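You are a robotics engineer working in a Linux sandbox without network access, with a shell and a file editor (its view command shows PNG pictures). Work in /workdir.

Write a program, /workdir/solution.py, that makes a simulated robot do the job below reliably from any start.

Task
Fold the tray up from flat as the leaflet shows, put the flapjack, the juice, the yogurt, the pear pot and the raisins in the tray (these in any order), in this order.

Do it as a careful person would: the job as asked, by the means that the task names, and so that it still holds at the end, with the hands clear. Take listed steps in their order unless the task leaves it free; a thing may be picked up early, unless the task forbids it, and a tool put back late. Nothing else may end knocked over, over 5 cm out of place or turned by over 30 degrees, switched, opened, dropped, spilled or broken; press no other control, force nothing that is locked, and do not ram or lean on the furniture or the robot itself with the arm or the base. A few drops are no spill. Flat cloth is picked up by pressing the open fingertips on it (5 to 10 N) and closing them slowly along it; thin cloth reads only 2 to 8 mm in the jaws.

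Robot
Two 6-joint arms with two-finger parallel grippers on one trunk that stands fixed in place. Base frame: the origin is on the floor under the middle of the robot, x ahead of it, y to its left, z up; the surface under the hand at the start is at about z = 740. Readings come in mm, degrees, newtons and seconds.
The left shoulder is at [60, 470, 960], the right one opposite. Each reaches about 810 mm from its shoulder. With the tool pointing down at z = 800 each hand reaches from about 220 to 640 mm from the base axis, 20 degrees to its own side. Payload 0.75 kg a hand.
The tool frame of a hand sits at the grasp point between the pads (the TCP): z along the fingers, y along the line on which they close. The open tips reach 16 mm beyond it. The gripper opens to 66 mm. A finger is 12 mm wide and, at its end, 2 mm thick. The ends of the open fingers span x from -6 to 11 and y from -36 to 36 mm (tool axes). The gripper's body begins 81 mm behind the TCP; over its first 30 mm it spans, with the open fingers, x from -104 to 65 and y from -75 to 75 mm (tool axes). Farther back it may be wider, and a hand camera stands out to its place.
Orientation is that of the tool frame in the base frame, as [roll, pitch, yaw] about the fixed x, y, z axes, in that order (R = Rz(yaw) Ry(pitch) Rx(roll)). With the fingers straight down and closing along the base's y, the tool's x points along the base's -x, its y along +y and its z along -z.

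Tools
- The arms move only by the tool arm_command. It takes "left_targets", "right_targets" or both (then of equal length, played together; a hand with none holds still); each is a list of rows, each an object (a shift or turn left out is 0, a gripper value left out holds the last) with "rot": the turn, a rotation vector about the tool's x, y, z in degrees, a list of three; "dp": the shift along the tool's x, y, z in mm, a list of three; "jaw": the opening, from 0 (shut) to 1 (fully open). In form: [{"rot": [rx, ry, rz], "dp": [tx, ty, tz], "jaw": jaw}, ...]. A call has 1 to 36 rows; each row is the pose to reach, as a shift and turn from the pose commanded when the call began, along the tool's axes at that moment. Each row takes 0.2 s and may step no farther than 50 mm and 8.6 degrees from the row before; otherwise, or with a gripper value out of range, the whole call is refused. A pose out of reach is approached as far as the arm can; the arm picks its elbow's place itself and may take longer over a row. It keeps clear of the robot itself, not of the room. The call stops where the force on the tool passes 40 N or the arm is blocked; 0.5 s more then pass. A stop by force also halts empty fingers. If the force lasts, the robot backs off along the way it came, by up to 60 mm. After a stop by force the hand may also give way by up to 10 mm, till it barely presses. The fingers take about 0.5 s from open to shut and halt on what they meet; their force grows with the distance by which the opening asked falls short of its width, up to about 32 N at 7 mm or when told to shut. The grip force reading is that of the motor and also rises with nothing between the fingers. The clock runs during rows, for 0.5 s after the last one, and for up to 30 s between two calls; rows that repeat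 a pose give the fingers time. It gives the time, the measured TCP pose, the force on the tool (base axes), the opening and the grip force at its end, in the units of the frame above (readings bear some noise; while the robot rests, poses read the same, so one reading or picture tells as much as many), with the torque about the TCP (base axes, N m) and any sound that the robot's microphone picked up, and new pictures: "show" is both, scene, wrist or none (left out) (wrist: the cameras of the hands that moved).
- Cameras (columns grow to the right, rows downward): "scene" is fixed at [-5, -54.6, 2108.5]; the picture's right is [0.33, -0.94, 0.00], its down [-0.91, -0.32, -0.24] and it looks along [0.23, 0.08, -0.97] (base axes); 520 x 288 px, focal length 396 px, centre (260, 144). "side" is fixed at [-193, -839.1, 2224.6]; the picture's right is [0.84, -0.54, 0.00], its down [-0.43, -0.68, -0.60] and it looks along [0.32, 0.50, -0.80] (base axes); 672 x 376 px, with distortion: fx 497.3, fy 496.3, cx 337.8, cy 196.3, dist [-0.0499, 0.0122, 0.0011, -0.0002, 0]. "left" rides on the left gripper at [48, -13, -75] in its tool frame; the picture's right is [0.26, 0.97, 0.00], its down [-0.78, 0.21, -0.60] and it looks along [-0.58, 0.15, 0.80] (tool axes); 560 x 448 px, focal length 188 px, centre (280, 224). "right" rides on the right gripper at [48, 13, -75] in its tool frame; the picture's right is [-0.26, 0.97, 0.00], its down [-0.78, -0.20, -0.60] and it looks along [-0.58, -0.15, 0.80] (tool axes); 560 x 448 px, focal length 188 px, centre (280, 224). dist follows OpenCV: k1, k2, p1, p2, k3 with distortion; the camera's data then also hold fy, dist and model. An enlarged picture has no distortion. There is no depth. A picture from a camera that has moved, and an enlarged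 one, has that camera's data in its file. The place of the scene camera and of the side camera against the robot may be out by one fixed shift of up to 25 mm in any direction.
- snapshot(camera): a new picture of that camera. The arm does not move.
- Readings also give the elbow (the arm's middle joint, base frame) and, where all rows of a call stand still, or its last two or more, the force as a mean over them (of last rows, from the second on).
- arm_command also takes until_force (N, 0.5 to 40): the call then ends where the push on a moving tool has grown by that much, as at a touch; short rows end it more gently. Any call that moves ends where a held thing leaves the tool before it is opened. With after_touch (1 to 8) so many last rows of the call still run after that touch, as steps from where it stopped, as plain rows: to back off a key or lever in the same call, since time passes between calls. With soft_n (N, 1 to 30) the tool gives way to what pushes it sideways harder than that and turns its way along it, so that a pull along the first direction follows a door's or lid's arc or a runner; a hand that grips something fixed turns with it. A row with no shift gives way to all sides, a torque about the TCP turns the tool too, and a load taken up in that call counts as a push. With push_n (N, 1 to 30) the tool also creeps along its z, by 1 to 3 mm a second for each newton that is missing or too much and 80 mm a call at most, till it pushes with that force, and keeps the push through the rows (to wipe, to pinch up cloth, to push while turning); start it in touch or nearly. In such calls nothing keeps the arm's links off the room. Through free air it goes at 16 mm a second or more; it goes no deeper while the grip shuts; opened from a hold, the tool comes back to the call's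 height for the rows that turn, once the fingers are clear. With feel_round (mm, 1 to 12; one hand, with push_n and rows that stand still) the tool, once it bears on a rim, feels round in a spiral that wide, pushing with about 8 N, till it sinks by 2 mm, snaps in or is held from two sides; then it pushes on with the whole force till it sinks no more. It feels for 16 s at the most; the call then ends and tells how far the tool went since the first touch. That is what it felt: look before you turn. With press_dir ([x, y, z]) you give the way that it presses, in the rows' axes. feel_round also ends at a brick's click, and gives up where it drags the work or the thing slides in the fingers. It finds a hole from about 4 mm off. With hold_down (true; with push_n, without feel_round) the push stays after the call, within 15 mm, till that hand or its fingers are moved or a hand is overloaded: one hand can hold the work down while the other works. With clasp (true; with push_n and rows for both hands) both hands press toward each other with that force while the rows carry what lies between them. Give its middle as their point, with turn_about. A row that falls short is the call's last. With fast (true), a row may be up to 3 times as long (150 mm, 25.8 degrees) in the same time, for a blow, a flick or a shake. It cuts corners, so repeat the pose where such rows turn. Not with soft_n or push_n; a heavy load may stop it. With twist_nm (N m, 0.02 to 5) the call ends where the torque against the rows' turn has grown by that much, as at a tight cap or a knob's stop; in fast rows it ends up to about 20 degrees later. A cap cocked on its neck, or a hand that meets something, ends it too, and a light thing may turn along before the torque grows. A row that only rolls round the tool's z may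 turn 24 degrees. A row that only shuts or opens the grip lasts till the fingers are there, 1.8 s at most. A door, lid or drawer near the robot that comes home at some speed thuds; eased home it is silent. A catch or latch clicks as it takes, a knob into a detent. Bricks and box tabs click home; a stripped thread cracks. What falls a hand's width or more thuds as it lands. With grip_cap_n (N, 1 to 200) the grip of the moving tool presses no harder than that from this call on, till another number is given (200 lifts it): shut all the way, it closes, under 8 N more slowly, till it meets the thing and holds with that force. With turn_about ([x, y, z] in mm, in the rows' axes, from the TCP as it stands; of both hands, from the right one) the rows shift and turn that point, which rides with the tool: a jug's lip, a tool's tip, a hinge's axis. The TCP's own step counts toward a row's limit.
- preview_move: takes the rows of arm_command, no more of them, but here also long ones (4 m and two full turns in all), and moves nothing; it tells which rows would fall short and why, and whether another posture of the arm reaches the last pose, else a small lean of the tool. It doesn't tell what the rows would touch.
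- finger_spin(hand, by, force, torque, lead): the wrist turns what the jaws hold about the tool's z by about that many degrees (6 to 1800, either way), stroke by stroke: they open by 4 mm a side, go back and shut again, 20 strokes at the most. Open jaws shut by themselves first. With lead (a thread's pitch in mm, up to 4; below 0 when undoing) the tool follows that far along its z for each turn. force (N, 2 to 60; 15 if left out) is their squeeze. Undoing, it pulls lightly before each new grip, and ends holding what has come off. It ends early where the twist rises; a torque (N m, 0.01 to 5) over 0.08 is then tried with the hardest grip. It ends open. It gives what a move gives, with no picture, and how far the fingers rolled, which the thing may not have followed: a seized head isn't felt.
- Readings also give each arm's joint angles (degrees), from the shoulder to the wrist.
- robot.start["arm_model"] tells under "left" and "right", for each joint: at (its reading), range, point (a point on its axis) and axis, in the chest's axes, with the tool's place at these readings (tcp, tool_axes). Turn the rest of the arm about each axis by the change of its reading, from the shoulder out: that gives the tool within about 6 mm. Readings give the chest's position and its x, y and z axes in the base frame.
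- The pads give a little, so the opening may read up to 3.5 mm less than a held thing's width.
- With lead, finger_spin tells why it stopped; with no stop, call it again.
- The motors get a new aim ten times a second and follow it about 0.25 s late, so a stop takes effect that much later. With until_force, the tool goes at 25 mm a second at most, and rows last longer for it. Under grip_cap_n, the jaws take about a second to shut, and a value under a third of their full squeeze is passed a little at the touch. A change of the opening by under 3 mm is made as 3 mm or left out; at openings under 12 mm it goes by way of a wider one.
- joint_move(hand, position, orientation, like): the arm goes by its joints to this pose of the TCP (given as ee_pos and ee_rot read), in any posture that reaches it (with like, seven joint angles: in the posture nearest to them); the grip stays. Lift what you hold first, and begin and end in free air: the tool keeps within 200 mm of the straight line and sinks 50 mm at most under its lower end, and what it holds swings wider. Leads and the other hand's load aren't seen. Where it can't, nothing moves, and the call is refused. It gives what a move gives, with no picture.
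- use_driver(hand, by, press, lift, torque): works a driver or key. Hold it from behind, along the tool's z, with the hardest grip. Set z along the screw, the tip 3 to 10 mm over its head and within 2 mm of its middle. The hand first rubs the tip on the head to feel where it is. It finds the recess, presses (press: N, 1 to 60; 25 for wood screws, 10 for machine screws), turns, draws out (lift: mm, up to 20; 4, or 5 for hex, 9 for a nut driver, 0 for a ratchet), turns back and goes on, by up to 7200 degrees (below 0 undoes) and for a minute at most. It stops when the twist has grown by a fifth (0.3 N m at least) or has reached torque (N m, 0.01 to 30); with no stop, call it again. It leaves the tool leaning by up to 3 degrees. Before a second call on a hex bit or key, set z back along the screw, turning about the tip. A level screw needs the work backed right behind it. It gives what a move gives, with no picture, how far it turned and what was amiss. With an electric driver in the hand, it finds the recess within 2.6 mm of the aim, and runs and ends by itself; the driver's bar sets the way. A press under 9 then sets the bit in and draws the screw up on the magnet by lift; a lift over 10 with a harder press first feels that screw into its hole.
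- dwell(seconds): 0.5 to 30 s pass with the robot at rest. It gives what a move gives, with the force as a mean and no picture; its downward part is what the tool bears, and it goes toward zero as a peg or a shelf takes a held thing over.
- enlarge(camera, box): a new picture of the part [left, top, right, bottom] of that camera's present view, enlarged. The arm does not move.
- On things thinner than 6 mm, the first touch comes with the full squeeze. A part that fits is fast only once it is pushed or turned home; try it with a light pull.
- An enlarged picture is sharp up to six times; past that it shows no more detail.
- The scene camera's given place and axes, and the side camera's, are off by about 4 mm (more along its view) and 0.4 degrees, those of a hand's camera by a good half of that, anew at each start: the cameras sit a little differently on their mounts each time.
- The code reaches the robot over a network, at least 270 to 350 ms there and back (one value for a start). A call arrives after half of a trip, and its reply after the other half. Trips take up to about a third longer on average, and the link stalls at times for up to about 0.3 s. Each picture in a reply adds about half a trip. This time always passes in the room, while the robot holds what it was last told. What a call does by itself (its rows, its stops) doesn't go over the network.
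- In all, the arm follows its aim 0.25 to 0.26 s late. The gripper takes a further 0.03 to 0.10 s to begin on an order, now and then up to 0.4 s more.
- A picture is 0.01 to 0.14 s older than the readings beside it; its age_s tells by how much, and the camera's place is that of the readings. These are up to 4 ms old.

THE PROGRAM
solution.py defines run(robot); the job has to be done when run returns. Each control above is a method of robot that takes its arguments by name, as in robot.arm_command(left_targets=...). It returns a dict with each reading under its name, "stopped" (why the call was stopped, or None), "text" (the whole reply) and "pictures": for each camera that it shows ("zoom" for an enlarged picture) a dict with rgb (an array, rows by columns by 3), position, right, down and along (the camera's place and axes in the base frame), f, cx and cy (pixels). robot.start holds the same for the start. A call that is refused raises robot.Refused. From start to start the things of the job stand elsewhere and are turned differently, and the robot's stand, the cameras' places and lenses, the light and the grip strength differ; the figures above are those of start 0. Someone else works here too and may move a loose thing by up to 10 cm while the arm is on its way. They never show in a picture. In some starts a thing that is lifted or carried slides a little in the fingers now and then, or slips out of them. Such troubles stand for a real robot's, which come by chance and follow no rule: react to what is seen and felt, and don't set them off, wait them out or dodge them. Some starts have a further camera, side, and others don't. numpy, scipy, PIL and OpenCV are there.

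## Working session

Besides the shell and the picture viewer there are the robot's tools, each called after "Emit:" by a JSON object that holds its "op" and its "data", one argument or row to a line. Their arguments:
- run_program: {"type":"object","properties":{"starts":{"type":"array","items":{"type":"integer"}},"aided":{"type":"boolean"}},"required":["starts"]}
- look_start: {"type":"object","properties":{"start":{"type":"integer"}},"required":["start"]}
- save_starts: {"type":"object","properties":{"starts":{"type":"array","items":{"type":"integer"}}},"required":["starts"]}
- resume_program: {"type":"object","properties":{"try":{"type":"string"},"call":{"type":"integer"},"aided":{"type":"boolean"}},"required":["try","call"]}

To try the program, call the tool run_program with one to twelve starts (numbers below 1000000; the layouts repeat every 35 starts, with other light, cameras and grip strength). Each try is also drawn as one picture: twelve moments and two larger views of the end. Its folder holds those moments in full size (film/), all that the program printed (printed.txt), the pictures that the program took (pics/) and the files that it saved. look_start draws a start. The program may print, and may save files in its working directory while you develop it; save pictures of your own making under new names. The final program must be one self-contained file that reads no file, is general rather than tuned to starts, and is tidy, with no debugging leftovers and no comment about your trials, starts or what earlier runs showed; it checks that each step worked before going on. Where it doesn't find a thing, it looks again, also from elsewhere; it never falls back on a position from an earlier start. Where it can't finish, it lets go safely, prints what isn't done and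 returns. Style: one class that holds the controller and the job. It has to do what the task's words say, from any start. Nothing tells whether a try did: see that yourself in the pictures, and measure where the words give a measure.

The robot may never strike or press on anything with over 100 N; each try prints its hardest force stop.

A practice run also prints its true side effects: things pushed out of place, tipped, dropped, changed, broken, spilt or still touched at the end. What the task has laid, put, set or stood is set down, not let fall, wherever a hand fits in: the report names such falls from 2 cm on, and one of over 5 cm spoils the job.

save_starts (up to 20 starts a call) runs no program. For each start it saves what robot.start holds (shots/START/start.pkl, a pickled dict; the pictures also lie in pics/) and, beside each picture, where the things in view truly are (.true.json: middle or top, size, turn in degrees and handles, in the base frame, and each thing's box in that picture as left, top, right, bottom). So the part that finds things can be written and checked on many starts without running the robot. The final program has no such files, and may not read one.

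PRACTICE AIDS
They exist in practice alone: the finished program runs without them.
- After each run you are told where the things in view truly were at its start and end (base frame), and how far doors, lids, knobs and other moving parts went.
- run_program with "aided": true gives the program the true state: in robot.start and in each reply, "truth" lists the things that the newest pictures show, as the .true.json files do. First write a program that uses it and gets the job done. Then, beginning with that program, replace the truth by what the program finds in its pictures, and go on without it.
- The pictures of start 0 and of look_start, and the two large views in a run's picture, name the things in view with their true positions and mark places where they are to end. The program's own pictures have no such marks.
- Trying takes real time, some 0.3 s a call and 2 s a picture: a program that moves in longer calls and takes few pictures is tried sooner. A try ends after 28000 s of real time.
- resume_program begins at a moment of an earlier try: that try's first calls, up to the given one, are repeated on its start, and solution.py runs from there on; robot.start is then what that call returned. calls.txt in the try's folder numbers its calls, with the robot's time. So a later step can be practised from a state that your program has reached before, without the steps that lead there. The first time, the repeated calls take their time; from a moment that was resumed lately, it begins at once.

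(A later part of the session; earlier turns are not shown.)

```bash
cd /workdir && cat src/c_motion.py src/d_look.py
```

```text
class TrayPacker:
    def __init__(self, robot):
        self.robot = robot
        self.reply = robot.start
        self.arms = {}
        for hand in SIDE:
            picture, (p, R) = robot.start["pictures"][hand], self.read_pose(hand)
            self.arms[hand] = SimpleNamespace(
                offsets=np.zeros(6), mount_error=np.zeros(6), bias=-SAG, point=TIPS, jaw=self.reply[hand + "_grip_width"],
                mount=R.T @ (picture["position"] - p), mount_axes=R.T @ camera_axes(picture))
            self.resync(hand)
        self.chroma = {}
        self.heard = ""
        self.tray = None
        self.foods = {}
        self.packed = set()
        self.trouble = None

    @contextmanager
    def attempt(self):
        """Lets a step fail without ending the job, and keeps the reason."""
        try:
            yield
        except (Setback, self.robot.Refused) as setback:
            print("SETBACK", setback)
            self.trouble = str(setback)

    # ---------------------------------------------------------------- moving the arms

    def read_pose(self, hand):
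        return (np.array(self.reply[hand + "_ee_pos"], float),
                Rotation.from_euler("xyz", self.reply[hand + "_ee_rot"], degrees=True).as_matrix())

    def read_joints(self, hand):
        q = inverse(hand, *self.read_pose(hand))
        return np.delete(self.reply[hand + "_joint angles"], 2) if q is None else q

    def true_pose(self, hand):
        return forward(hand, self.read_joints(hand) + self.arms[hand].offsets)

    def tip(self, hand):
        """Where the steered point of the hand is."""
        p, R = self.true_pose(hand)
        return p + R @ self.arms[hand].point

    def resync(self, hand, commanded=None):
        arm = self.arms[hand]
        arm.commanded = commanded or self.read_pose(hand)
        arm.aim = self.true_pose(hand)
        arm.joints = self.read_joints(hand)
        arm.heading = np.zeros(6)
        arm.push = np.zeros(3)

    def solve(self, hand, p, R, margin=2.0):
        """The joint readings at which the TCP truly has this pose; None where out of range."""
        q = inverse(hand, p, R)
        if q is None:
            return None
        q = q - self.arms[hand].offsets
        return q if np.all(q > RANGE[:, 0] + margin) and np.all(q < RANGE[:, 1] - margin) else None

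    def jump(self, hand, tip, R):
        """Joint move through free air, which also settles what pose is commanded."""
        q = self.solve(hand, tip - R @ TIPS, R)
        if q is None:
            raise Setback(f"the {hand} hand cannot reach {np.round(tip)}")
        p, R = forward(hand, q)
        self.reply = self.robot.joint_move(
            hand=hand, position=p.tolist(), like=np.insert(q, 2, 0.0).tolist(),
            orientation=Rotation.from_matrix(R).as_euler("xyz", degrees=True).tolist())
        self.resync(hand, None if self.reply["stopped"] else (p, R))
        if self.reply["stopped"]:
            raise Setback(f"the {hand} arm was stopped: {self.reply['stopped']}")

    def trace(self, hand, goals, step, angle):
        """Cuts the way through the goals into rows of TCP pose, opening and force."""
        arm = self.arms[hand]
        now = (arm.aim[0] + arm.aim[1] @ arm.point, arm.aim[1], arm.jaw, arm.push)
        rows = []
        for wanted in goals:
            then = [old if new is None else np.asarray(new, float) for old, new in zip(now, wanted)]
            spin = turn_vector(then[1] @ now[1].T)
            n = int(np.ceil(max(np.linalg.norm(then[0] - now[0]) / step, np.linalg.norm(spin) / angle,
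                                np.linalg.norm(then[3] - now[3]) / 5, 1) - 1e-6))
            for u in np.arange(1, n + 1) / n:
                tip, jaw, push = (now[i] + u * (then[i] - now[i]) for i in (0, 2, 3))
                R = turn(u * spin) @ now[1]
                rows.append((tip - R @ arm.point, R, float(jaw), push))
            now = then
        return rows

    def lead(self, hand, rows, free):
        """The poses to command so that the soft, sticky joints follow the rows with their force."""
        arm = self.arms[hand]
        joints, heading = self.read_joints(hand) if free else arm.joints, arm.heading
        commands = []
        for p, R, jaw, push in rows:
            q = self.solve(hand, p, R)
            if q is None:
                raise Setback(f"the {hand} hand cannot reach {np.round(p)}")
            if push.any():
                q = q + jacobian(hand, q).T @ np.r_[push, np.cross(R @ arm.point, push) / 1000] / STIFFNESS
            change = q - joints
            turning = (change * heading > 0) | (np.abs(change) > LEAST_TURN)
            heading, joints = np.where(turning, np.sign(change), heading), np.where(turning, q, joints)
            commands.append((*forward(hand, joints + arm.bias + LAG * heading), jaw))
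        return commands, joints, heading

    def send(self, commands, **options):
        """Plays the commanded poses of one or both hands in rows and calls of the allowed size."""
        last = {hand: (*self.arms[hand].commanded, self.arms[hand].jaw) for hand in commands}
        rows = []
        for i in range(max(map(len, commands.values()))):
            ahead = {hand: poses[min(i, len(poses) - 1)] for hand, poses in commands.items()}
            spins = {hand: turn_vector(ahead[hand][1] @ last[hand][1].T) for hand in ahead}
            n = int(np.ceil(max(max(np.linalg.norm(ahead[hand][0] - last[hand][0]) / 48,
                                    np.linalg.norm(spins[hand]) / 8.4, 1) for hand in ahead)))
            for u in np.arange(1, n + 1) / n:
                rows.append({hand: (p + u * (ahead[hand][0] - p), turn(u * spins[hand]) @ R,
                                    jaw + u * (ahead[hand][2] - jaw)) for hand, (p, R, jaw) in last.items()})
            last = ahead
        for first in range(0, len(rows), 36):
            batch, targets = rows[first:first + 36], {}
            for hand in commands:
                p0, R0 = self.arms[hand].commanded
                targets[hand + "_targets"] = [
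                    {"dp": (R0.T @ (p - p0)).tolist(), "rot": turn_vector(R0.T @ R).tolist(),
                     "jaw": float(np.clip(jaw / OPENING, 0, 1))} for p, R, jaw in (row[hand] for row in batch)]
            self.reply = self.robot.arm_command(**targets, **options)
            self.heard += self.reply["text"]
            for hand in commands:
                self.arms[hand].commanded, self.arms[hand].jaw = batch[-1][hand][:2], batch[-1][hand][2]
            if self.reply["stopped"] or "out of reach" in self.reply["text"]:
                return False
        return True

    def move_together(self, goals, free=False, step=30.0, angle=6.0, **options):
        """Moves hands through their goals. In free air the miss at the end trims later moves."""
        rows = {hand: self.trace(hand, way, step, angle) for hand, way in goals.items()}
        plans = {hand: self.lead(hand, rows[hand], free) for hand in rows}
        if not self.send({hand: plan[0] for hand, plan in plans.items()}, **options):
            for hand in SIDE if self.reply["stopped"] else rows:
                self.resync(hand)
            raise Setback(f"a move ended early: {self.reply['stopped'] or 'out of reach'}")
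        for hand, (_, joints, heading) in plans.items():
            arm = self.arms[hand]
            arm.aim, arm.push, arm.joints, arm.heading = rows[hand][-1][:2], rows[hand][-1][3], joints, heading
            if free:
                arm.joints = self.read_joints(hand)
                arm.bias = arm.bias + 0.5 * np.clip(joints - arm.joints, -1, 1) * (heading != 0)

    def move(self, hand, *goals, **options):
        self.move_together({hand: goals}, **options)

    def steer(self, hand, R=None, toward=None, opening=OPENING):
        """Makes goals refer to the fingertip on the side `toward`, else to the point between the tips."""
        self.arms[hand].point = TIPS if R is None else TIPS + [0, np.sign(R[:, 1] @ toward) * opening / 2, 0]

    def aimed(self, hand):
        arm = self.arms[hand]
        return arm.aim[0] + arm.aim[1] @ arm.point

    def grip(self, hand, opening, force=200):
        """Moves only the fingers and gives the width at which they come to rest."""
        self.arms[hand].jaw = opening
        for _ in range(3):
            self.reply = self.robot.arm_command(**{hand + "_targets": [{"jaw": opening / OPENING}] * 3}, grip_cap_n=force)
            if self.reply["stopped"]:
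                for each in SIDE:
                    self.resync(each)
            if opening or self.reply[hand + "_finger_force"] > 0.85 * force:
                break
        return self.reply[hand + "_grip_width"]

    def wait(self, seconds):
        self.reply = self.robot.dwell(seconds=seconds)


    # ---------------------------------------------------------------- looking

    def look(self, camera):
        """A new view: the camera's place and what each pixel shows, the hand's own fingers left out."""
        picture = self.robot.snapshot(camera=camera)["pictures"][camera]
        masks, self.chroma[camera] = colours(picture["rgb"], self.chroma.get(camera, TABLE_CHROMA))
        view = SimpleNamespace(camera=camera, position=np.array(picture["position"]), axes=camera_axes(picture), masks=masks,
                               f=picture["f"], centre=np.array([picture["cx"], picture["cy"]]) - 0.5,
                               open=np.ones_like(masks["table"]))
        if camera not in SIDE:
            return view
        arm = self.arms[camera]
        own = moved_camera(view, arm.mount, arm.mount_axes)
        fingers = fill(view.open.shape, [project(own, finger(side, arm.jaw)) for side in (1, -1)])
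        fingers[int(view.centre[1] + 0.65 * view.f):] = 1
        view.open -= cv2.dilate(fingers, np.ones((17, 17), np.uint8))
        view.masks = {name: mask * view.open for name, mask in masks.items()}
        R = view.axes @ arm.mount_axes.T
        joints = inverse(camera, view.position - R @ arm.mount, R)
        view.joints = self.read_joints(camera) if joints is None else joints
        return self.corrected(view, arm.offsets, arm.mount_error)

    def corrected(self, view, offsets, mount_error):
        arm = self.arms[view.camera]
        p, R = forward(view.camera, view.joints + offsets)
        return moved_camera(view, p + R @ (arm.mount + mount_error[:3]), R @ turn(mount_error[3:]) @ arm.mount_axes)

    def viewpoints(self, hand, target, distances):
        """Safe, reachable poses (tip, orientation, joints, lean) that put the target in clear view."""
        arm, body, found = self.arms[hand], hand_points(hand, OPENING)[::3], []
        for lean, R in orientations((15, 30, 45)):
            for away in distances:
                p = target - R @ (arm.mount + away * SIGHT)
                q, points = self.solve(hand, p, R, margin=10), p + body @ R.T
                if (q is not None and q[4] > 15 and points[:, 2].min() > TABLE + SAFE_HEIGHT
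                        and 150 < points[:, 0].min() and points[:, 0].max() < 620):
                    found.append(SimpleNamespace(tip=p + R @ TIPS, R=R, joints=q, lean=lean))
        return found

    def look_at(self, hand, target, distance, variant=0):
        """Takes a steep view of the target from a handy pose; each variant is from another side."""
        poses = self.viewpoints(hand, target, (distance, distance + 60))
        if not poses:
            raise Setback(f"the {hand} hand cannot look at {np.round(target)}")
        now = self.read_joints(hand)
        poses.sort(key=lambda pose: pose.lean + 0.15 * np.abs(pose.joints - now).max() + 0.05 * pose.tip[2]
                   + 40 * min(variant, 1) * (pose.R[:, 0] @ self.true_pose(hand)[1][:, 0]))
        self.jump(hand, poses[0].tip, poses[0].R)
        return self.look(hand)

    def rest(self, hand):
        """Takes the open hand up and to its own side, out of the other's way."""
        self.rise(hand)
        self.jump(hand, rest_place(hand), axes(-UP, [-1, 0, 0]))

    def spot_blank(self):
        """The rough pose of the flat blank, from the fixed camera or else from a hand's."""
        middle = np.array([400.0, -50.0])
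        for camera in ("scene", "right", "left"):
            view = self.look(camera) if camera == "scene" else self.look_at(camera, np.r_[middle, TABLE], 420)
            pose, score = search(view, "tray", tray_shape({}), middle, 330, range(-180, 0, 4), 6)
            if camera in SIDE:
                self.rest(camera)
            if score > 0.3:
                return pose
        raise Setback("the flat tray is not in sight")

    def calibration_views(self, hand, pose):
        """Views of the blank from postures that differ as much as can be, each with its outline paired."""
        blank, target = tray_shape({}), np.r_[pose[:2], TABLE]
        poses = self.viewpoints(hand, target, (280, 350))
        joints = np.array([option.joints * [2, 2, 2, 1, 2, 0.7] for option in poses])
        chosen = [int(np.argmin([option.lean for option in poses]))]
        while len(chosen) < 8:
            chosen.append(int(np.linalg.norm(joints[:, None] - joints[chosen], axis=2).min(1).argmax()))
        views = []
        for i in sorted(chosen, key=lambda i: joints[i, 5]):
            self.jump(hand, poses[i].tip, poses[i].R)
            view = self.look(hand)
            seen, _ = search(view, "tray", blank, pose[:2], 130, pose[2] + np.arange(-21, 22, 3), 5)
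            parts = placed(blank, *seen)
            _, pairs, quality = fit(
                "tray", lambda x: [(moved_camera(view, view.position + x[:3], turn(x[3:]) @ view.axes), parts)],
                np.zeros(6), np.repeat([20, 4], 3), (22, 14, 8, 4, 3))
            if quality > 0.4 and len(pairs[0].share) > 60:
                views.append((view, pairs[0]))
        self.rest(hand)
        return views

    def calibrate(self):
        """Finds the joints' and cameras' errors, and the blank's pose, from both hands' views of the blank."""
        blank = tray_shape({})
        spread = np.r_[np.tile([1.5, 1.5, 1.5, 3, 3, 3, 2.5, 2.5, 2.5, 0.25, 0.25, 0.25], 2) / 3, 50, 50, 10]
        for _ in range(3):
            pose = self.spot_blank()
            seen = [entry for hand in SIDE for entry in self.calibration_views(hand, pose)]
            if any(sum(view.camera == hand for view, _ in seen) < 5 for hand in SIDE):
                continue

            def scene(x):
                parts, errors = placed(blank, *x[24:]), dict(zip(SIDE, x[:24].reshape(2, 2, 6)))
                return [(self.corrected(view, *errors[view.camera]), parts) for view, _ in seen]
            x = start = np.r_[np.zeros(24), pose]
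            for tolerance in (30, 5, 1):
                x, errors = adjust(scene, [pairs for _, pairs in seen], x, start, spread, tolerance)
            if np.percentile(errors, 80) < 2.5:
                for hand, (offsets, mount_error) in zip(SIDE, x[:24].reshape(2, 2, 6)):
                    arm = self.arms[hand]
                    arm.offsets, arm.mount_error = offsets, mount_error
                    self.resync(hand, arm.commanded)
                self.tray = SimpleNamespace(folds={}, locked=set())
                self.set_tray(x[24:])
                return [view for view, _ in scene(x)]
        raise Setback("the hands' views of the flat tray do not agree")

    def set_tray(self, pose):
        self.tray.centre, self.tray.yaw = np.r_[pose[:2], TABLE], wrap(pose[2] + 90, 180) - 90

    def tray_parts(self):
        return placed(tray_shape(self.tray.folds), *self.tray.centre[:2], self.tray.yaw)

    def from_tray(self, point):
        return (point - self.tray.centre) @ about_z(self.tray.yaw)

    def in_tray(self, point):
        return bool(np.all(np.abs(self.from_tray(point)[:2]) < (105, 75)))

    def follow_tray(self, view):
        """Measures the folded tray's pose anew, and moves what it holds with it; tells whether it was seen."""
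        shape, old = tray_shape(self.tray.folds), np.r_[self.tray.centre[:2], self.tray.yaw]
        starts = [old, search(view, "tray", shape, old[:2], 130, old[2] + np.arange(-45, 46, 5), 5)[0]]
        fits = [fit("tray", lambda x: [(view, placed(shape, *x))], start, np.array([10, 10, 3]), (14, 8, 4, 3)) for start in starts]
        pose, pairs, quality = max(fits, key=lambda result: result[2] * len(result[1][0].share))
        print("FOLLOW", view.camera, old, [(x[0], round(x[2], 2), len(x[1][0].share)) for x in fits])
        if quality < 0.35 or len(pairs[0].share) < 40:
            return False
        held = [(food, self.from_tray(food.position)) for food in self.foods.values() if self.in_tray(food.position)]
        self.tray.centre, self.tray.yaw = np.r_[pose[:2], TABLE], pose[2]
        for food, slot in held:
            food.position, food.R = self.spot("right", *slot), about_z(pose[2] - old[2]) @ food.R
        return True

    def map_table(self, views):
        """Notes where the table is bare, and how far back it is open along each line of y."""
        cells = np.dstack([*np.meshgrid(np.arange(0, 900, 5), np.arange(-800, 800, 5)), np.full((320, 180), TABLE)])
        seen = sum((sample(view.masks["table"], project(view, cells)) > 0.7) * ((cells - view.position) @ view.axes[:, 2] > 50)
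                   for view in views)
        bare = cv2.morphologyEx(np.uint8(seen > 0), cv2.MORPH_OPEN, disc(3))
        room = 5 * cv2.distanceTransform(bare, cv2.DIST_L2, 5)
        self.bare = cells[::4, ::4][room[::4, ::4] > 50]
        self.back = np.c_[np.maximum((cells[..., 0] * bare).max(1), 520), cells[:, 0, 1]][::2]

    def recognise(self, name, views):
        """Takes the food's pose from the best sighting in these views; tells whether there was a good one."""
        found = [seen for view in views for seen in sightings(view, name, self.tray_parts()) if seen.score > 0.65]
        if found:
            self.foods[name] = max(found, key=lambda seen: seen.score - seen.range / 3000 + 0.08 * (seen.R[2, 2] > 0.9))
        return bool(found)

    def survey(self, names, views=(), least=0):
        """Looks over the table, from at least so many places, until these foods are found."""
        missing = [name for name in names if not self.recognise(name, views)]
        views = list(views)
        stations = [(hand, np.array([x, -y * SIDE[hand], TABLE]), variant) for variant in (0, 1)
                    for pair in (((430, 300), (430, 540)), ((280, 400), (280, 120)), ((560, 330), (520, 60)))
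                    for hand in SIDE for x, y in pair]
        for i, (hand, target, variant) in enumerate(stations):
            if i >= least and not missing:
                break
            self.use(hand)
            views.append(self.look_at(hand, target, 340, variant))
            missing = [name for name in missing if not self.recognise(name, views[-1:])]
        for name in missing:
            self.foods.pop(name, None)
        return views

    def use(self, hand):
        """Gets one hand up into free air and sends the other to rest."""
        self.rise(hand)
        if np.linalg.norm(self.tip(OTHER[hand]) - rest_place(OTHER[hand])) > 40:
            self.rest(OTHER[hand])
```

```bash
cd /workdir && cat src/e_fold.py src/g_job.py
```

```text
    # ---------------------------------------------------------------- folding the tray

    def spot(self, hand, x, y, z):
        """A point of the tray frame, with x counted toward the hand's own end."""
        return self.tray.centre + self.way(hand, x, y, z)

    def way(self, hand, x, y, z):
        return about_z(self.tray.yaw) @ [SIDE[hand] * x, y, z]

    def stance(self, hand, lean_x=0.0, lean_y=0.0, camera=0.0):
        """The tool leaning toward the hand's own end and toward Y, its camera at that bearing."""
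        return axes(-self.way(hand, tan(lean_x), tan(lean_y), 1), self.way(hand, cos(camera), sin(camera), 0))

    def hold_down(self, hand, x, y):
        """Presses the tray's floor on the table, the hand leaning away from the other end."""
        R = self.stance(hand, 25, 0, 180)
        self.rise(hand)
        self.jump(hand, self.spot(hand, x + 35, y, 170), R)
        self.move(hand, goal(self.spot(hand, x, y, 60), R, 24), goal(self.spot(hand, x, y, 14)), free=True)
        self.move(hand, goal(self.spot(hand, x, y, 5)), goal(push=-19 * UP), step=3)

    def stand_by(self, hand):
        """Brings the hand to its place above its end of the tray, from where its camera sees it."""
        self.rise(hand)
        self.jump(hand, self.spot(hand, 235, 0, 225), self.stance(hand, 30, 0, -90))

    def peel(self, hand, pivot, edge, y, rise, tool_rise):
        """Lifts a flat panel by the friction of one pad on its edge, far enough to leave it raised."""
        out, R = self.way(hand, 1, 0, 0), self.stance(hand, 3.5, 0, -90)
        self.steer(hand, R, out)
        self.move(hand, goal(self.spot(hand, edge + 8, y, 100), R, OPENING), goal(self.spot(hand, edge + 8, y, 14)), free=True)
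        self.move(hand, goal(self.spot(hand, edge + 6, y, 0)), goal(push=-6 * UP),
                  goal(self.spot(hand, edge, y, 0), push=-6 * UP - 4 * out), goal(push=-5 * UP - 7 * out), goal(), step=3)
        self.note("peel in", hand)
        axis, hinge = np.cross(out, UP), self.spot(hand, pivot, y, 1.4)
        arc = [goal(hinge + turn(a * axis) @ ((edge - pivot) * out - 1.5 * UP), turn(a * tool_rise / rise * axis) @ R,
                    push=-6 * turn(a * axis) @ out) for a in np.linspace(0, rise, 13)]
        self.move(hand, *arc)
        self.note("peel up", hand)
        self.move(hand, goal(push=np.zeros(3)), goal(self.aimed(hand) + 20 * out + 15 * UP), goal(self.aimed(hand) + 20 * out + 60 * UP))

    def lift_ear(self, hand, s):
        self.peel(hand, 110, 182.5, 97 * s, 45, 30)

    def lift_flap(self, hand):
        self.peel(hand, 169.7, 224.5, 0, 65, 18)

    def start_wall(self, hand, s):
        """Pinches the raised ear across its edges and turns it, and the wall with it, about the wall's crease."""
        R = self.stance(hand, camera=-2.5 * s)
        self.steer(hand)
        self.move(hand, goal(self.spot(hand, 150, 101.5 * s, 70), R, OPENING), goal(self.spot(hand, 150, 101.5 * s, 30)), free=True)
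        self.move(hand, goal(self.spot(hand, 150, 101.5 * s, 4.5)), goal(jaw=0), goal(), goal(), step=6)
        self.note("pinch", hand)
        hinge, grip = self.spot(hand, 150, 76.5 * s, 1.4), self.aimed(hand)
        axis = np.cross(self.way(hand, 0, s, 0), UP)
        arc = [goal(hinge + turn(a * axis) @ (grip - hinge), turn(a * axis) @ R) for a in np.linspace(0, 50, 16)]
        self.move(hand, *arc[1:])
        self.note("turned", hand)
        self.move(hand, goal(jaw=56), goal(), *arc[14:5:-1], goal(arc[6][0] + 70 * UP))

    def raise_wall(self, hand, s):
        """Pushes the wall upright, straightens its ear, which would block it, and folds it well over."""
        def behind(a):
            r, below = (53.3, 12) if a < 80 else (41, 0)
            y, z = 76.5 + r * cos(a) + 1.5 * sin(a), 1.4 + r * sin(a) - 1.5 * cos(a)
            return goal(self.spot(hand, 92, s * (y - below / 6), max(z - below, 5)),
                        push=self.way(hand, 0, -s * sin(a), min(cos(a), 0)) * np.interp(a, [90, 140], [0, 6]))
        R, start = self.stance(hand, 18, 8 * s), self.tray.folds["wall", s]
        self.steer(hand, R, self.way(hand, 0, s, 0))
        outside = 76.5 + 53.3 * cos(start) + 13
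        self.move(hand, goal(self.spot(hand, 92, s * outside, 85), R, OPENING),
                  goal(self.spot(hand, 92, s * outside, max(53.3 * sin(start) - 14, 6))), free=True)
        self.note("behind", hand)
        self.move(hand, *map(behind, np.arange(start, 88, 8)), behind(88), step=15)
        self.note("upright", hand)
        fork = [goal(self.spot(hand, 95, s * np.interp(a, [0, 60], [80, 84]), 41), self.stance(hand, 12, 0, s * a)) for a in (20, 60, 100)]
        self.move(hand, *fork)
        self.note("fork", hand)
        self.move(hand, *fork[1::-1], goal(behind(88)[0], self.stance(hand, 18, 12 * s)))
        self.move(hand, *map(behind, np.linspace(96, 150, 8)), step=15)
        self.note("over", hand)
        self.wait(10)
        self.move(hand, *map(behind, np.linspace(140, 60, 9)), goal(self.spot(hand, 110, s * 110, 110)), step=15)

    def fold_ear(self, hand, s):
        """Sweeps the ear of a standing wall far enough round that it stays across the tray."""
        def beside(a):
            return goal(self.spot(hand, 110 + 52 * cos(a), s * (82 - 52 * sin(a)), 32))
        self.steer(hand)
        self.move(hand, goal(beside(-38)[0] + 70 * UP, self.stance(hand, 20), 0), beside(-38), free=True)
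        self.move(hand, *map(beside, np.linspace(-25, 130, 14)))
        self.note("ear over", hand)
        self.wait(2)
        self.move(hand, *map(beside, np.linspace(120, 55, 6)), goal(beside(55)[0] + 70 * UP))

    def raise_end(self, hand):
        """Curls the end flap up with one fingertip, gets under its outer wall and pushes that upright."""
        def around(pivot, r, a):
            return goal(self.spot(hand, pivot + r * cos(a), 0, 1.4 + r * sin(a)))
        R = self.stance(hand, 27, 0, -90)
        self.steer(hand, R, self.way(hand, 1, 0, 0))
        self.move(hand, goal(self.spot(hand, 238, 0, 70), R, OPENING), goal(self.spot(hand, 238, 0, 12)), free=True)
        self.move(hand, goal(self.spot(hand, 234, 0, 5)), goal(self.spot(hand, 220, 0, 5)), step=8)
        self.note("under", hand)
        self.move(hand, *(around(170, r, a) for r, a in zip(np.linspace(48, 36, 10), np.linspace(12, 100, 10))))
        self.note("curled", hand)
        self.move(hand, around(170, 30, 60), around(170, 18, 25), step=10)
        self.note("low", hand)
        self.move(hand, *(around(113.2, r, a) for r, a in ((66, 5), (58, 9), (50, 15), (44, 24))), step=8)
        self.note("under2", hand)
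        self.move(hand, *(around(115, 41, a) for a in np.linspace(32, 96, 9)))
        self.note("end up", hand)
        self.wait(5)
        self.move(hand, *(around(115, 41, a) for a in np.linspace(85, 35, 6)), goal(self.spot(hand, 200, 0, 45)),
                  goal(self.spot(hand, 215, 0, 140)))

    def roll_end(self, hand):
        """One fingertip rolls the inner wall over the ears and draws it down, while the other backs the outer wall."""
        def inner_tip(x, z, lean, opening=OPENING):
            R = self.stance(hand, lean, 0, -90)
            return goal(self.spot(hand, x + opening / 2 * cos(lean), 0, z - opening / 2 * sin(lean)), R, opening)
        self.steer(hand)
        self.move(hand, inner_tip(205, 125, 50), inner_tip(195, 72, 50), free=True)
        self.move(hand, inner_tip(160, 76, 50), inner_tip(135, 88, 50), inner_tip(110, 95, 50), step=15)
        self.move(hand, *(inner_tip(*place) for place in ROLL), step=7, angle=4)
        self.note("low", hand)

    def set_tabs(self, hand):
        """Pinches the rolled wall shut and bears down on it; gives the height of the floor, on which the fingers end."""
        self.squeeze(hand, goal(self.spot(hand, 109.8, 0, 12), jaw=0), goal(), goal())
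        self.note("pinched", hand)
        if self.reply[hand + "_grip_width"] > 11:
            self.squeeze(hand, goal(self.tip(hand), jaw=0, push=8 * UP), goal(), goal(push=np.zeros(3)))
            self.note("eased", hand)
        if self.reply[hand + "_grip_width"] > 11:
            raise Setback(f"the {hand} inner wall does not close")
        self.squeeze(hand, goal(self.tip(hand), push=-26 * UP), goal(), goal())
        self.note("down", hand)
        self.squeeze(hand, goal(self.spot(hand, 109.8, 0, 4), push=-22 * UP), *[goal()] * 4, grip_cap_n=10)
        self.note("floor", hand)
        floor = self.tip(hand)[2]
        self.move(hand, goal(self.tip(hand), push=-3 * UP), goal(jaw=36), goal(), goal(push=np.zeros(3)),
                  goal(self.spot(hand, 109, 0, 85)), grip_cap_n=200)
        return floor

    def press_top(self, hand):
        """Presses on the rolled wall so that its tabs go right down into their slots; gives the height of its top."""
        self.move(hand, goal(self.spot(hand, 109, 0, 85), self.stance(hand), OPENING), goal(self.spot(hand, 109, 0, 68)), free=True)
        self.move(hand, goal(self.spot(hand, 109, 0, 57)), goal(push=-20 * UP), *[goal()] * 6, step=3)
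        self.note("pressed", hand)
        top = self.tip(hand)[2]
        self.move(hand, goal(push=np.zeros(3)), goal(self.spot(hand, 109, 0, 100)))
        return top

    def squeeze(self, hand, *way, **options):
        """A move with closing jaws. The robot breaks it off when card yields, so it is taken up again."""
        for _ in range(4):
            try:
                return self.move(hand, *way, step=4, **options)
            except Setback:
                if "left the tool" not in (self.reply["stopped"] or ""):
                    raise
                self.move(OTHER[hand], goal(push=-19 * UP))

    def next_fold(self):
        """The step that the leaflet asks for next: where the tray is held down, the method and its arguments."""
        def angle(*crease):
            return self.tray.folds.get(crease, 0)
        for s in (1, -1):
            if angle("wall", s) < 70:
                step = self.raise_wall if angle("wall", s) > 12 else self.start_wall if angle("ear", "right", s) > 8 else self.lift_ear
                return (5, -20 * s), step, ("right", s)
        ends = [hand for hand in SIDE if hand not in self.tray.locked]
        for hand, s in product(ends, (1, -1)):
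            if angle("ear", hand, s) < 50:
                return (5, 20) if hand == "right" else (30, 0), self.fold_ear, (hand, s)
        hand = ends[-1]
        step = self.lock_end if angle("outer", hand) > 25 else self.raise_end if angle("top", hand) + angle("inner", hand) > 12 else self.lift_flap
        return (30, 0), step, (hand,)

    def lock_end(self, hand):
        """Rolls an end and locks it. It counts as locked if it stays shut and its tabs have clicked or sit deep."""
        self.heard = ""
        self.roll_end(hand)
        floor = self.set_tabs(hand)
        self.inspect(hand)
        if self.tray.folds["outer", hand] > 80:
            height = self.press_top(hand) - floor
            print("HEIGHT", height, self.heard.count("click"))
            if self.heard.count("click") > 1 or height < 53.3:
                self.tray.locked.add(hand)

    def fold_tray(self):
        """One hand holds the tray down; the other does the next step and looks what has come of it."""
        holding, tries = None, Counter()
        for hand in SIDE:
            self.rest(hand)
        while len(self.tray.locked) < 2:
            place, step, arguments = self.next_fold()
            hand = arguments[0]
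            tries[step, arguments] += 1
            if tries[step, arguments] > 9:
                raise Setback(f"a fold does not succeed ({step.__name__.replace('_', ' ')}, {hand} hand)")
            held, holding = holding, None
            with self.attempt():
                if held == (OTHER[hand], place):
                    print("STEP", step.__name__, arguments)
                    step(*arguments)
                else:
                    self.stand_by(hand)
                    self.hold_down(OTHER[hand], *place)
                holding = OTHER[hand], place
            self.inspect(hand)
        for hand in SIDE:
            self.stand_by(hand)

    # ---------------------------------------------------------------- the job

    def working_pose(self):
        """Where both hands can work on the tray, between the robot's base plate and the leaflet."""
        leaflet = self.back[np.abs(self.back[:, 1] + 45) < 230, 0].min()
        return np.array([np.clip(leaflet - 172, 380, 398), -45, -90])

    def work_room(self, pose):
        return [block(*corners, np.r_[pose[:2], TABLE], about_z(pose[2])) for corners in WORK_ROOM]

    def find_blank(self, hand):
        """Measures the flat blank's pose anew."""
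        blank = tray_shape({})
        for variant in (0, 1, 1):
            view = self.look_at(hand, self.tray.centre, 330, variant)
            rough, _ = search(view, "tray", blank, self.tray.centre[:2], 160, self.tray.yaw + np.arange(-60, 61, 3), 5)
            pose, _, quality = fit("tray", lambda x: [(view, placed(blank, *x))], rough, np.array([20, 20, 5]), (14, 8, 4, 3))
            if quality > 0.5:
                return self.set_tray(pose)
        raise Setback("the flat tray is not where it was")

    def blank_moves(self, pose):
        """Ways to bring the blank nearer to the pose: the poses it passes, where the fingertips go on it and their force.

        It is turned by pushing the edge of an end flap, and slid by pressing on its floor.
        """
        now = np.r_[self.tray.centre[:2], self.tray.yaw]
        off, moves = pose - now, []
        for hand, e in SIDE.items():
            if abs(off[2]) > 4:
                pivot = np.array([-80.0 * e, 0, 0])
                poses = [now + (about_z(now[2]) - about_z(now[2] + a)) @ pivot + a * UP for a in np.linspace(-3 * np.sign(off[2]), off[2], 8)]
                moves.append((hand, poses, [207 * e, -77 * e * np.sign(off[2]), 0], 9))
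            elif abs(off[0]) > 7 or abs(off[1]) > 15:
                moves += [(hand, np.linspace(now, np.r_[pose[:2], now[2]], 8), [x * e, 0, 3], 14) for x in (20, 70)]
        return moves

    def place_blank(self):
        """Brings the blank to the working pose, moving foods out of its way and out of the working room."""
        pose = self.working_pose()
        for _ in range(10):
            self.clear_room(self.work_room(pose))
            moves, options = self.blank_moves(pose), []
            if not moves:
                return
            for (hand, poses, contact, force), (lean, R) in product(moves, orientations((15, 30))):
                way = [placed([np.array(contact)], *on_way)[0] for on_way in poses]
                cost = max(self.strain(hand, tip - R @ TIPS, R, 0, [block(*PLATE)], 20) for tip in (way[0], way[-1]))
                if cost < np.inf:
                    cost += 0.5 * lean + 80 * digging(hand, way[-1], R, way[-1] - way[0]) + 0.1 * np.linalg.norm((poses[-1] - pose)[:2])
                    options.append((cost, hand, poses, way, R, force))
            if not options:
                break
            _, hand, poses, way, R, force = min(options, key=lambda option: option[0])
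            print("DRAG", hand, way[0], way[-1], R[:, 2], digging(hand, way[-1], R, way[-1] - way[0]))
            swept = [block((-x, -y, 0), (x, y, 200), np.r_[on_way[:2], TABLE], about_z(on_way[2]))
                     for on_way in poses for x, y in ((195, 140), (240, 90))]
            self.clear_room(self.work_room(pose) + swept + [block((-90, -90, 0), (90, 90, 200), tip, radius=90) for tip in way])
            self.drag(hand, way, R, force)
            self.set_tray(poses[-1])
            self.find_blank(hand)
        raise Setback("the flat tray cannot be brought between the hands")

    def drag(self, hand, way, R, force):
        """Presses the shut fingertips down at the start of the way and draws them along it."""
        self.use(hand)
        self.jump(hand, self.above(hand, way[0], R), R)
        self.move(hand, goal(way[0] + 70 * UP, R, 3), goal(way[0] + 12 * UP), free=True)
        self.move(hand, goal(way[0]), goal(push=-force * UP), step=3)
        self.move(hand, *(goal(b, push=force * (0.5 * unit(b - a) - UP)) for a, b in zip(way, way[1:])), step=10)
        self.note("dragged", hand)
        self.rise(hand)

    def check_tray(self):
        """Looks into the tray from above; a packed food that shows in neither of two views counts as unpacked."""
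        self.use("right")
        unseen, found = set(self.packed), False
        for variant in (0, 1, 1):
            view = self.look_at("right", self.tray.centre, 340, variant)
            found = self.follow_tray(view) or found
            unseen = {name for name in unseen if not shows(view, name, self.foods[name])}
            if found and not unseen:
                return
        if not found:
            raise Setback("the folded tray is not in sight")
        self.packed -= unseen

    def pack(self, name):
        """Puts one food in the tray, first standing it up on the table if it has fallen over."""
        self.locate(name)
        if self.foods[name].R[2, 2] < 0.9:
            self.carry(name, self.table_spots(name, self.work_room(np.r_[self.tray.centre[:2], self.tray.yaw])))
        self.carry(name, self.tray_spots(name))
        self.packed.add(name)

    def pack_foods(self):
        """Packs the foods, the lowest first, so that the fingers never have to pass a taller one."""
        self.check_tray()
        for _ in range(3):
            for name, again in product(FOODS, range(3)):
                if name not in self.packed:
                    with self.attempt():
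                        if again:
                            self.check_tray()
                        self.pack(name)
            self.check_tray()
            if len(self.packed) == len(FOODS):
                return

    def prepare(self):
        for hand in SIDE:
            self.rest(hand)
        self.map_table(self.survey(FOODS, self.calibrate(), least=4))

    def run(self):
        """Does the job, takes the hands clear and names whatever is left undone."""
        with self.attempt():
            self.prepare()
            self.place_blank()
            self.fold_tray()
            self.pack_foods()
        for hand in SIDE:
            with self.attempt():
                self.rest(hand)
        undone = [f"the {name} is not in the tray" for name in FOODS if name not in self.packed]
        if self.tray is None or len(self.tray.locked) < 2:
            undone.insert(0, "the tray is not folded up")
        if undone:
            print(f"Not done: {', '.join(undone)}. The last trouble: {self.trouble}.")


def run(robot):
    TrayPacker(robot).run()
```

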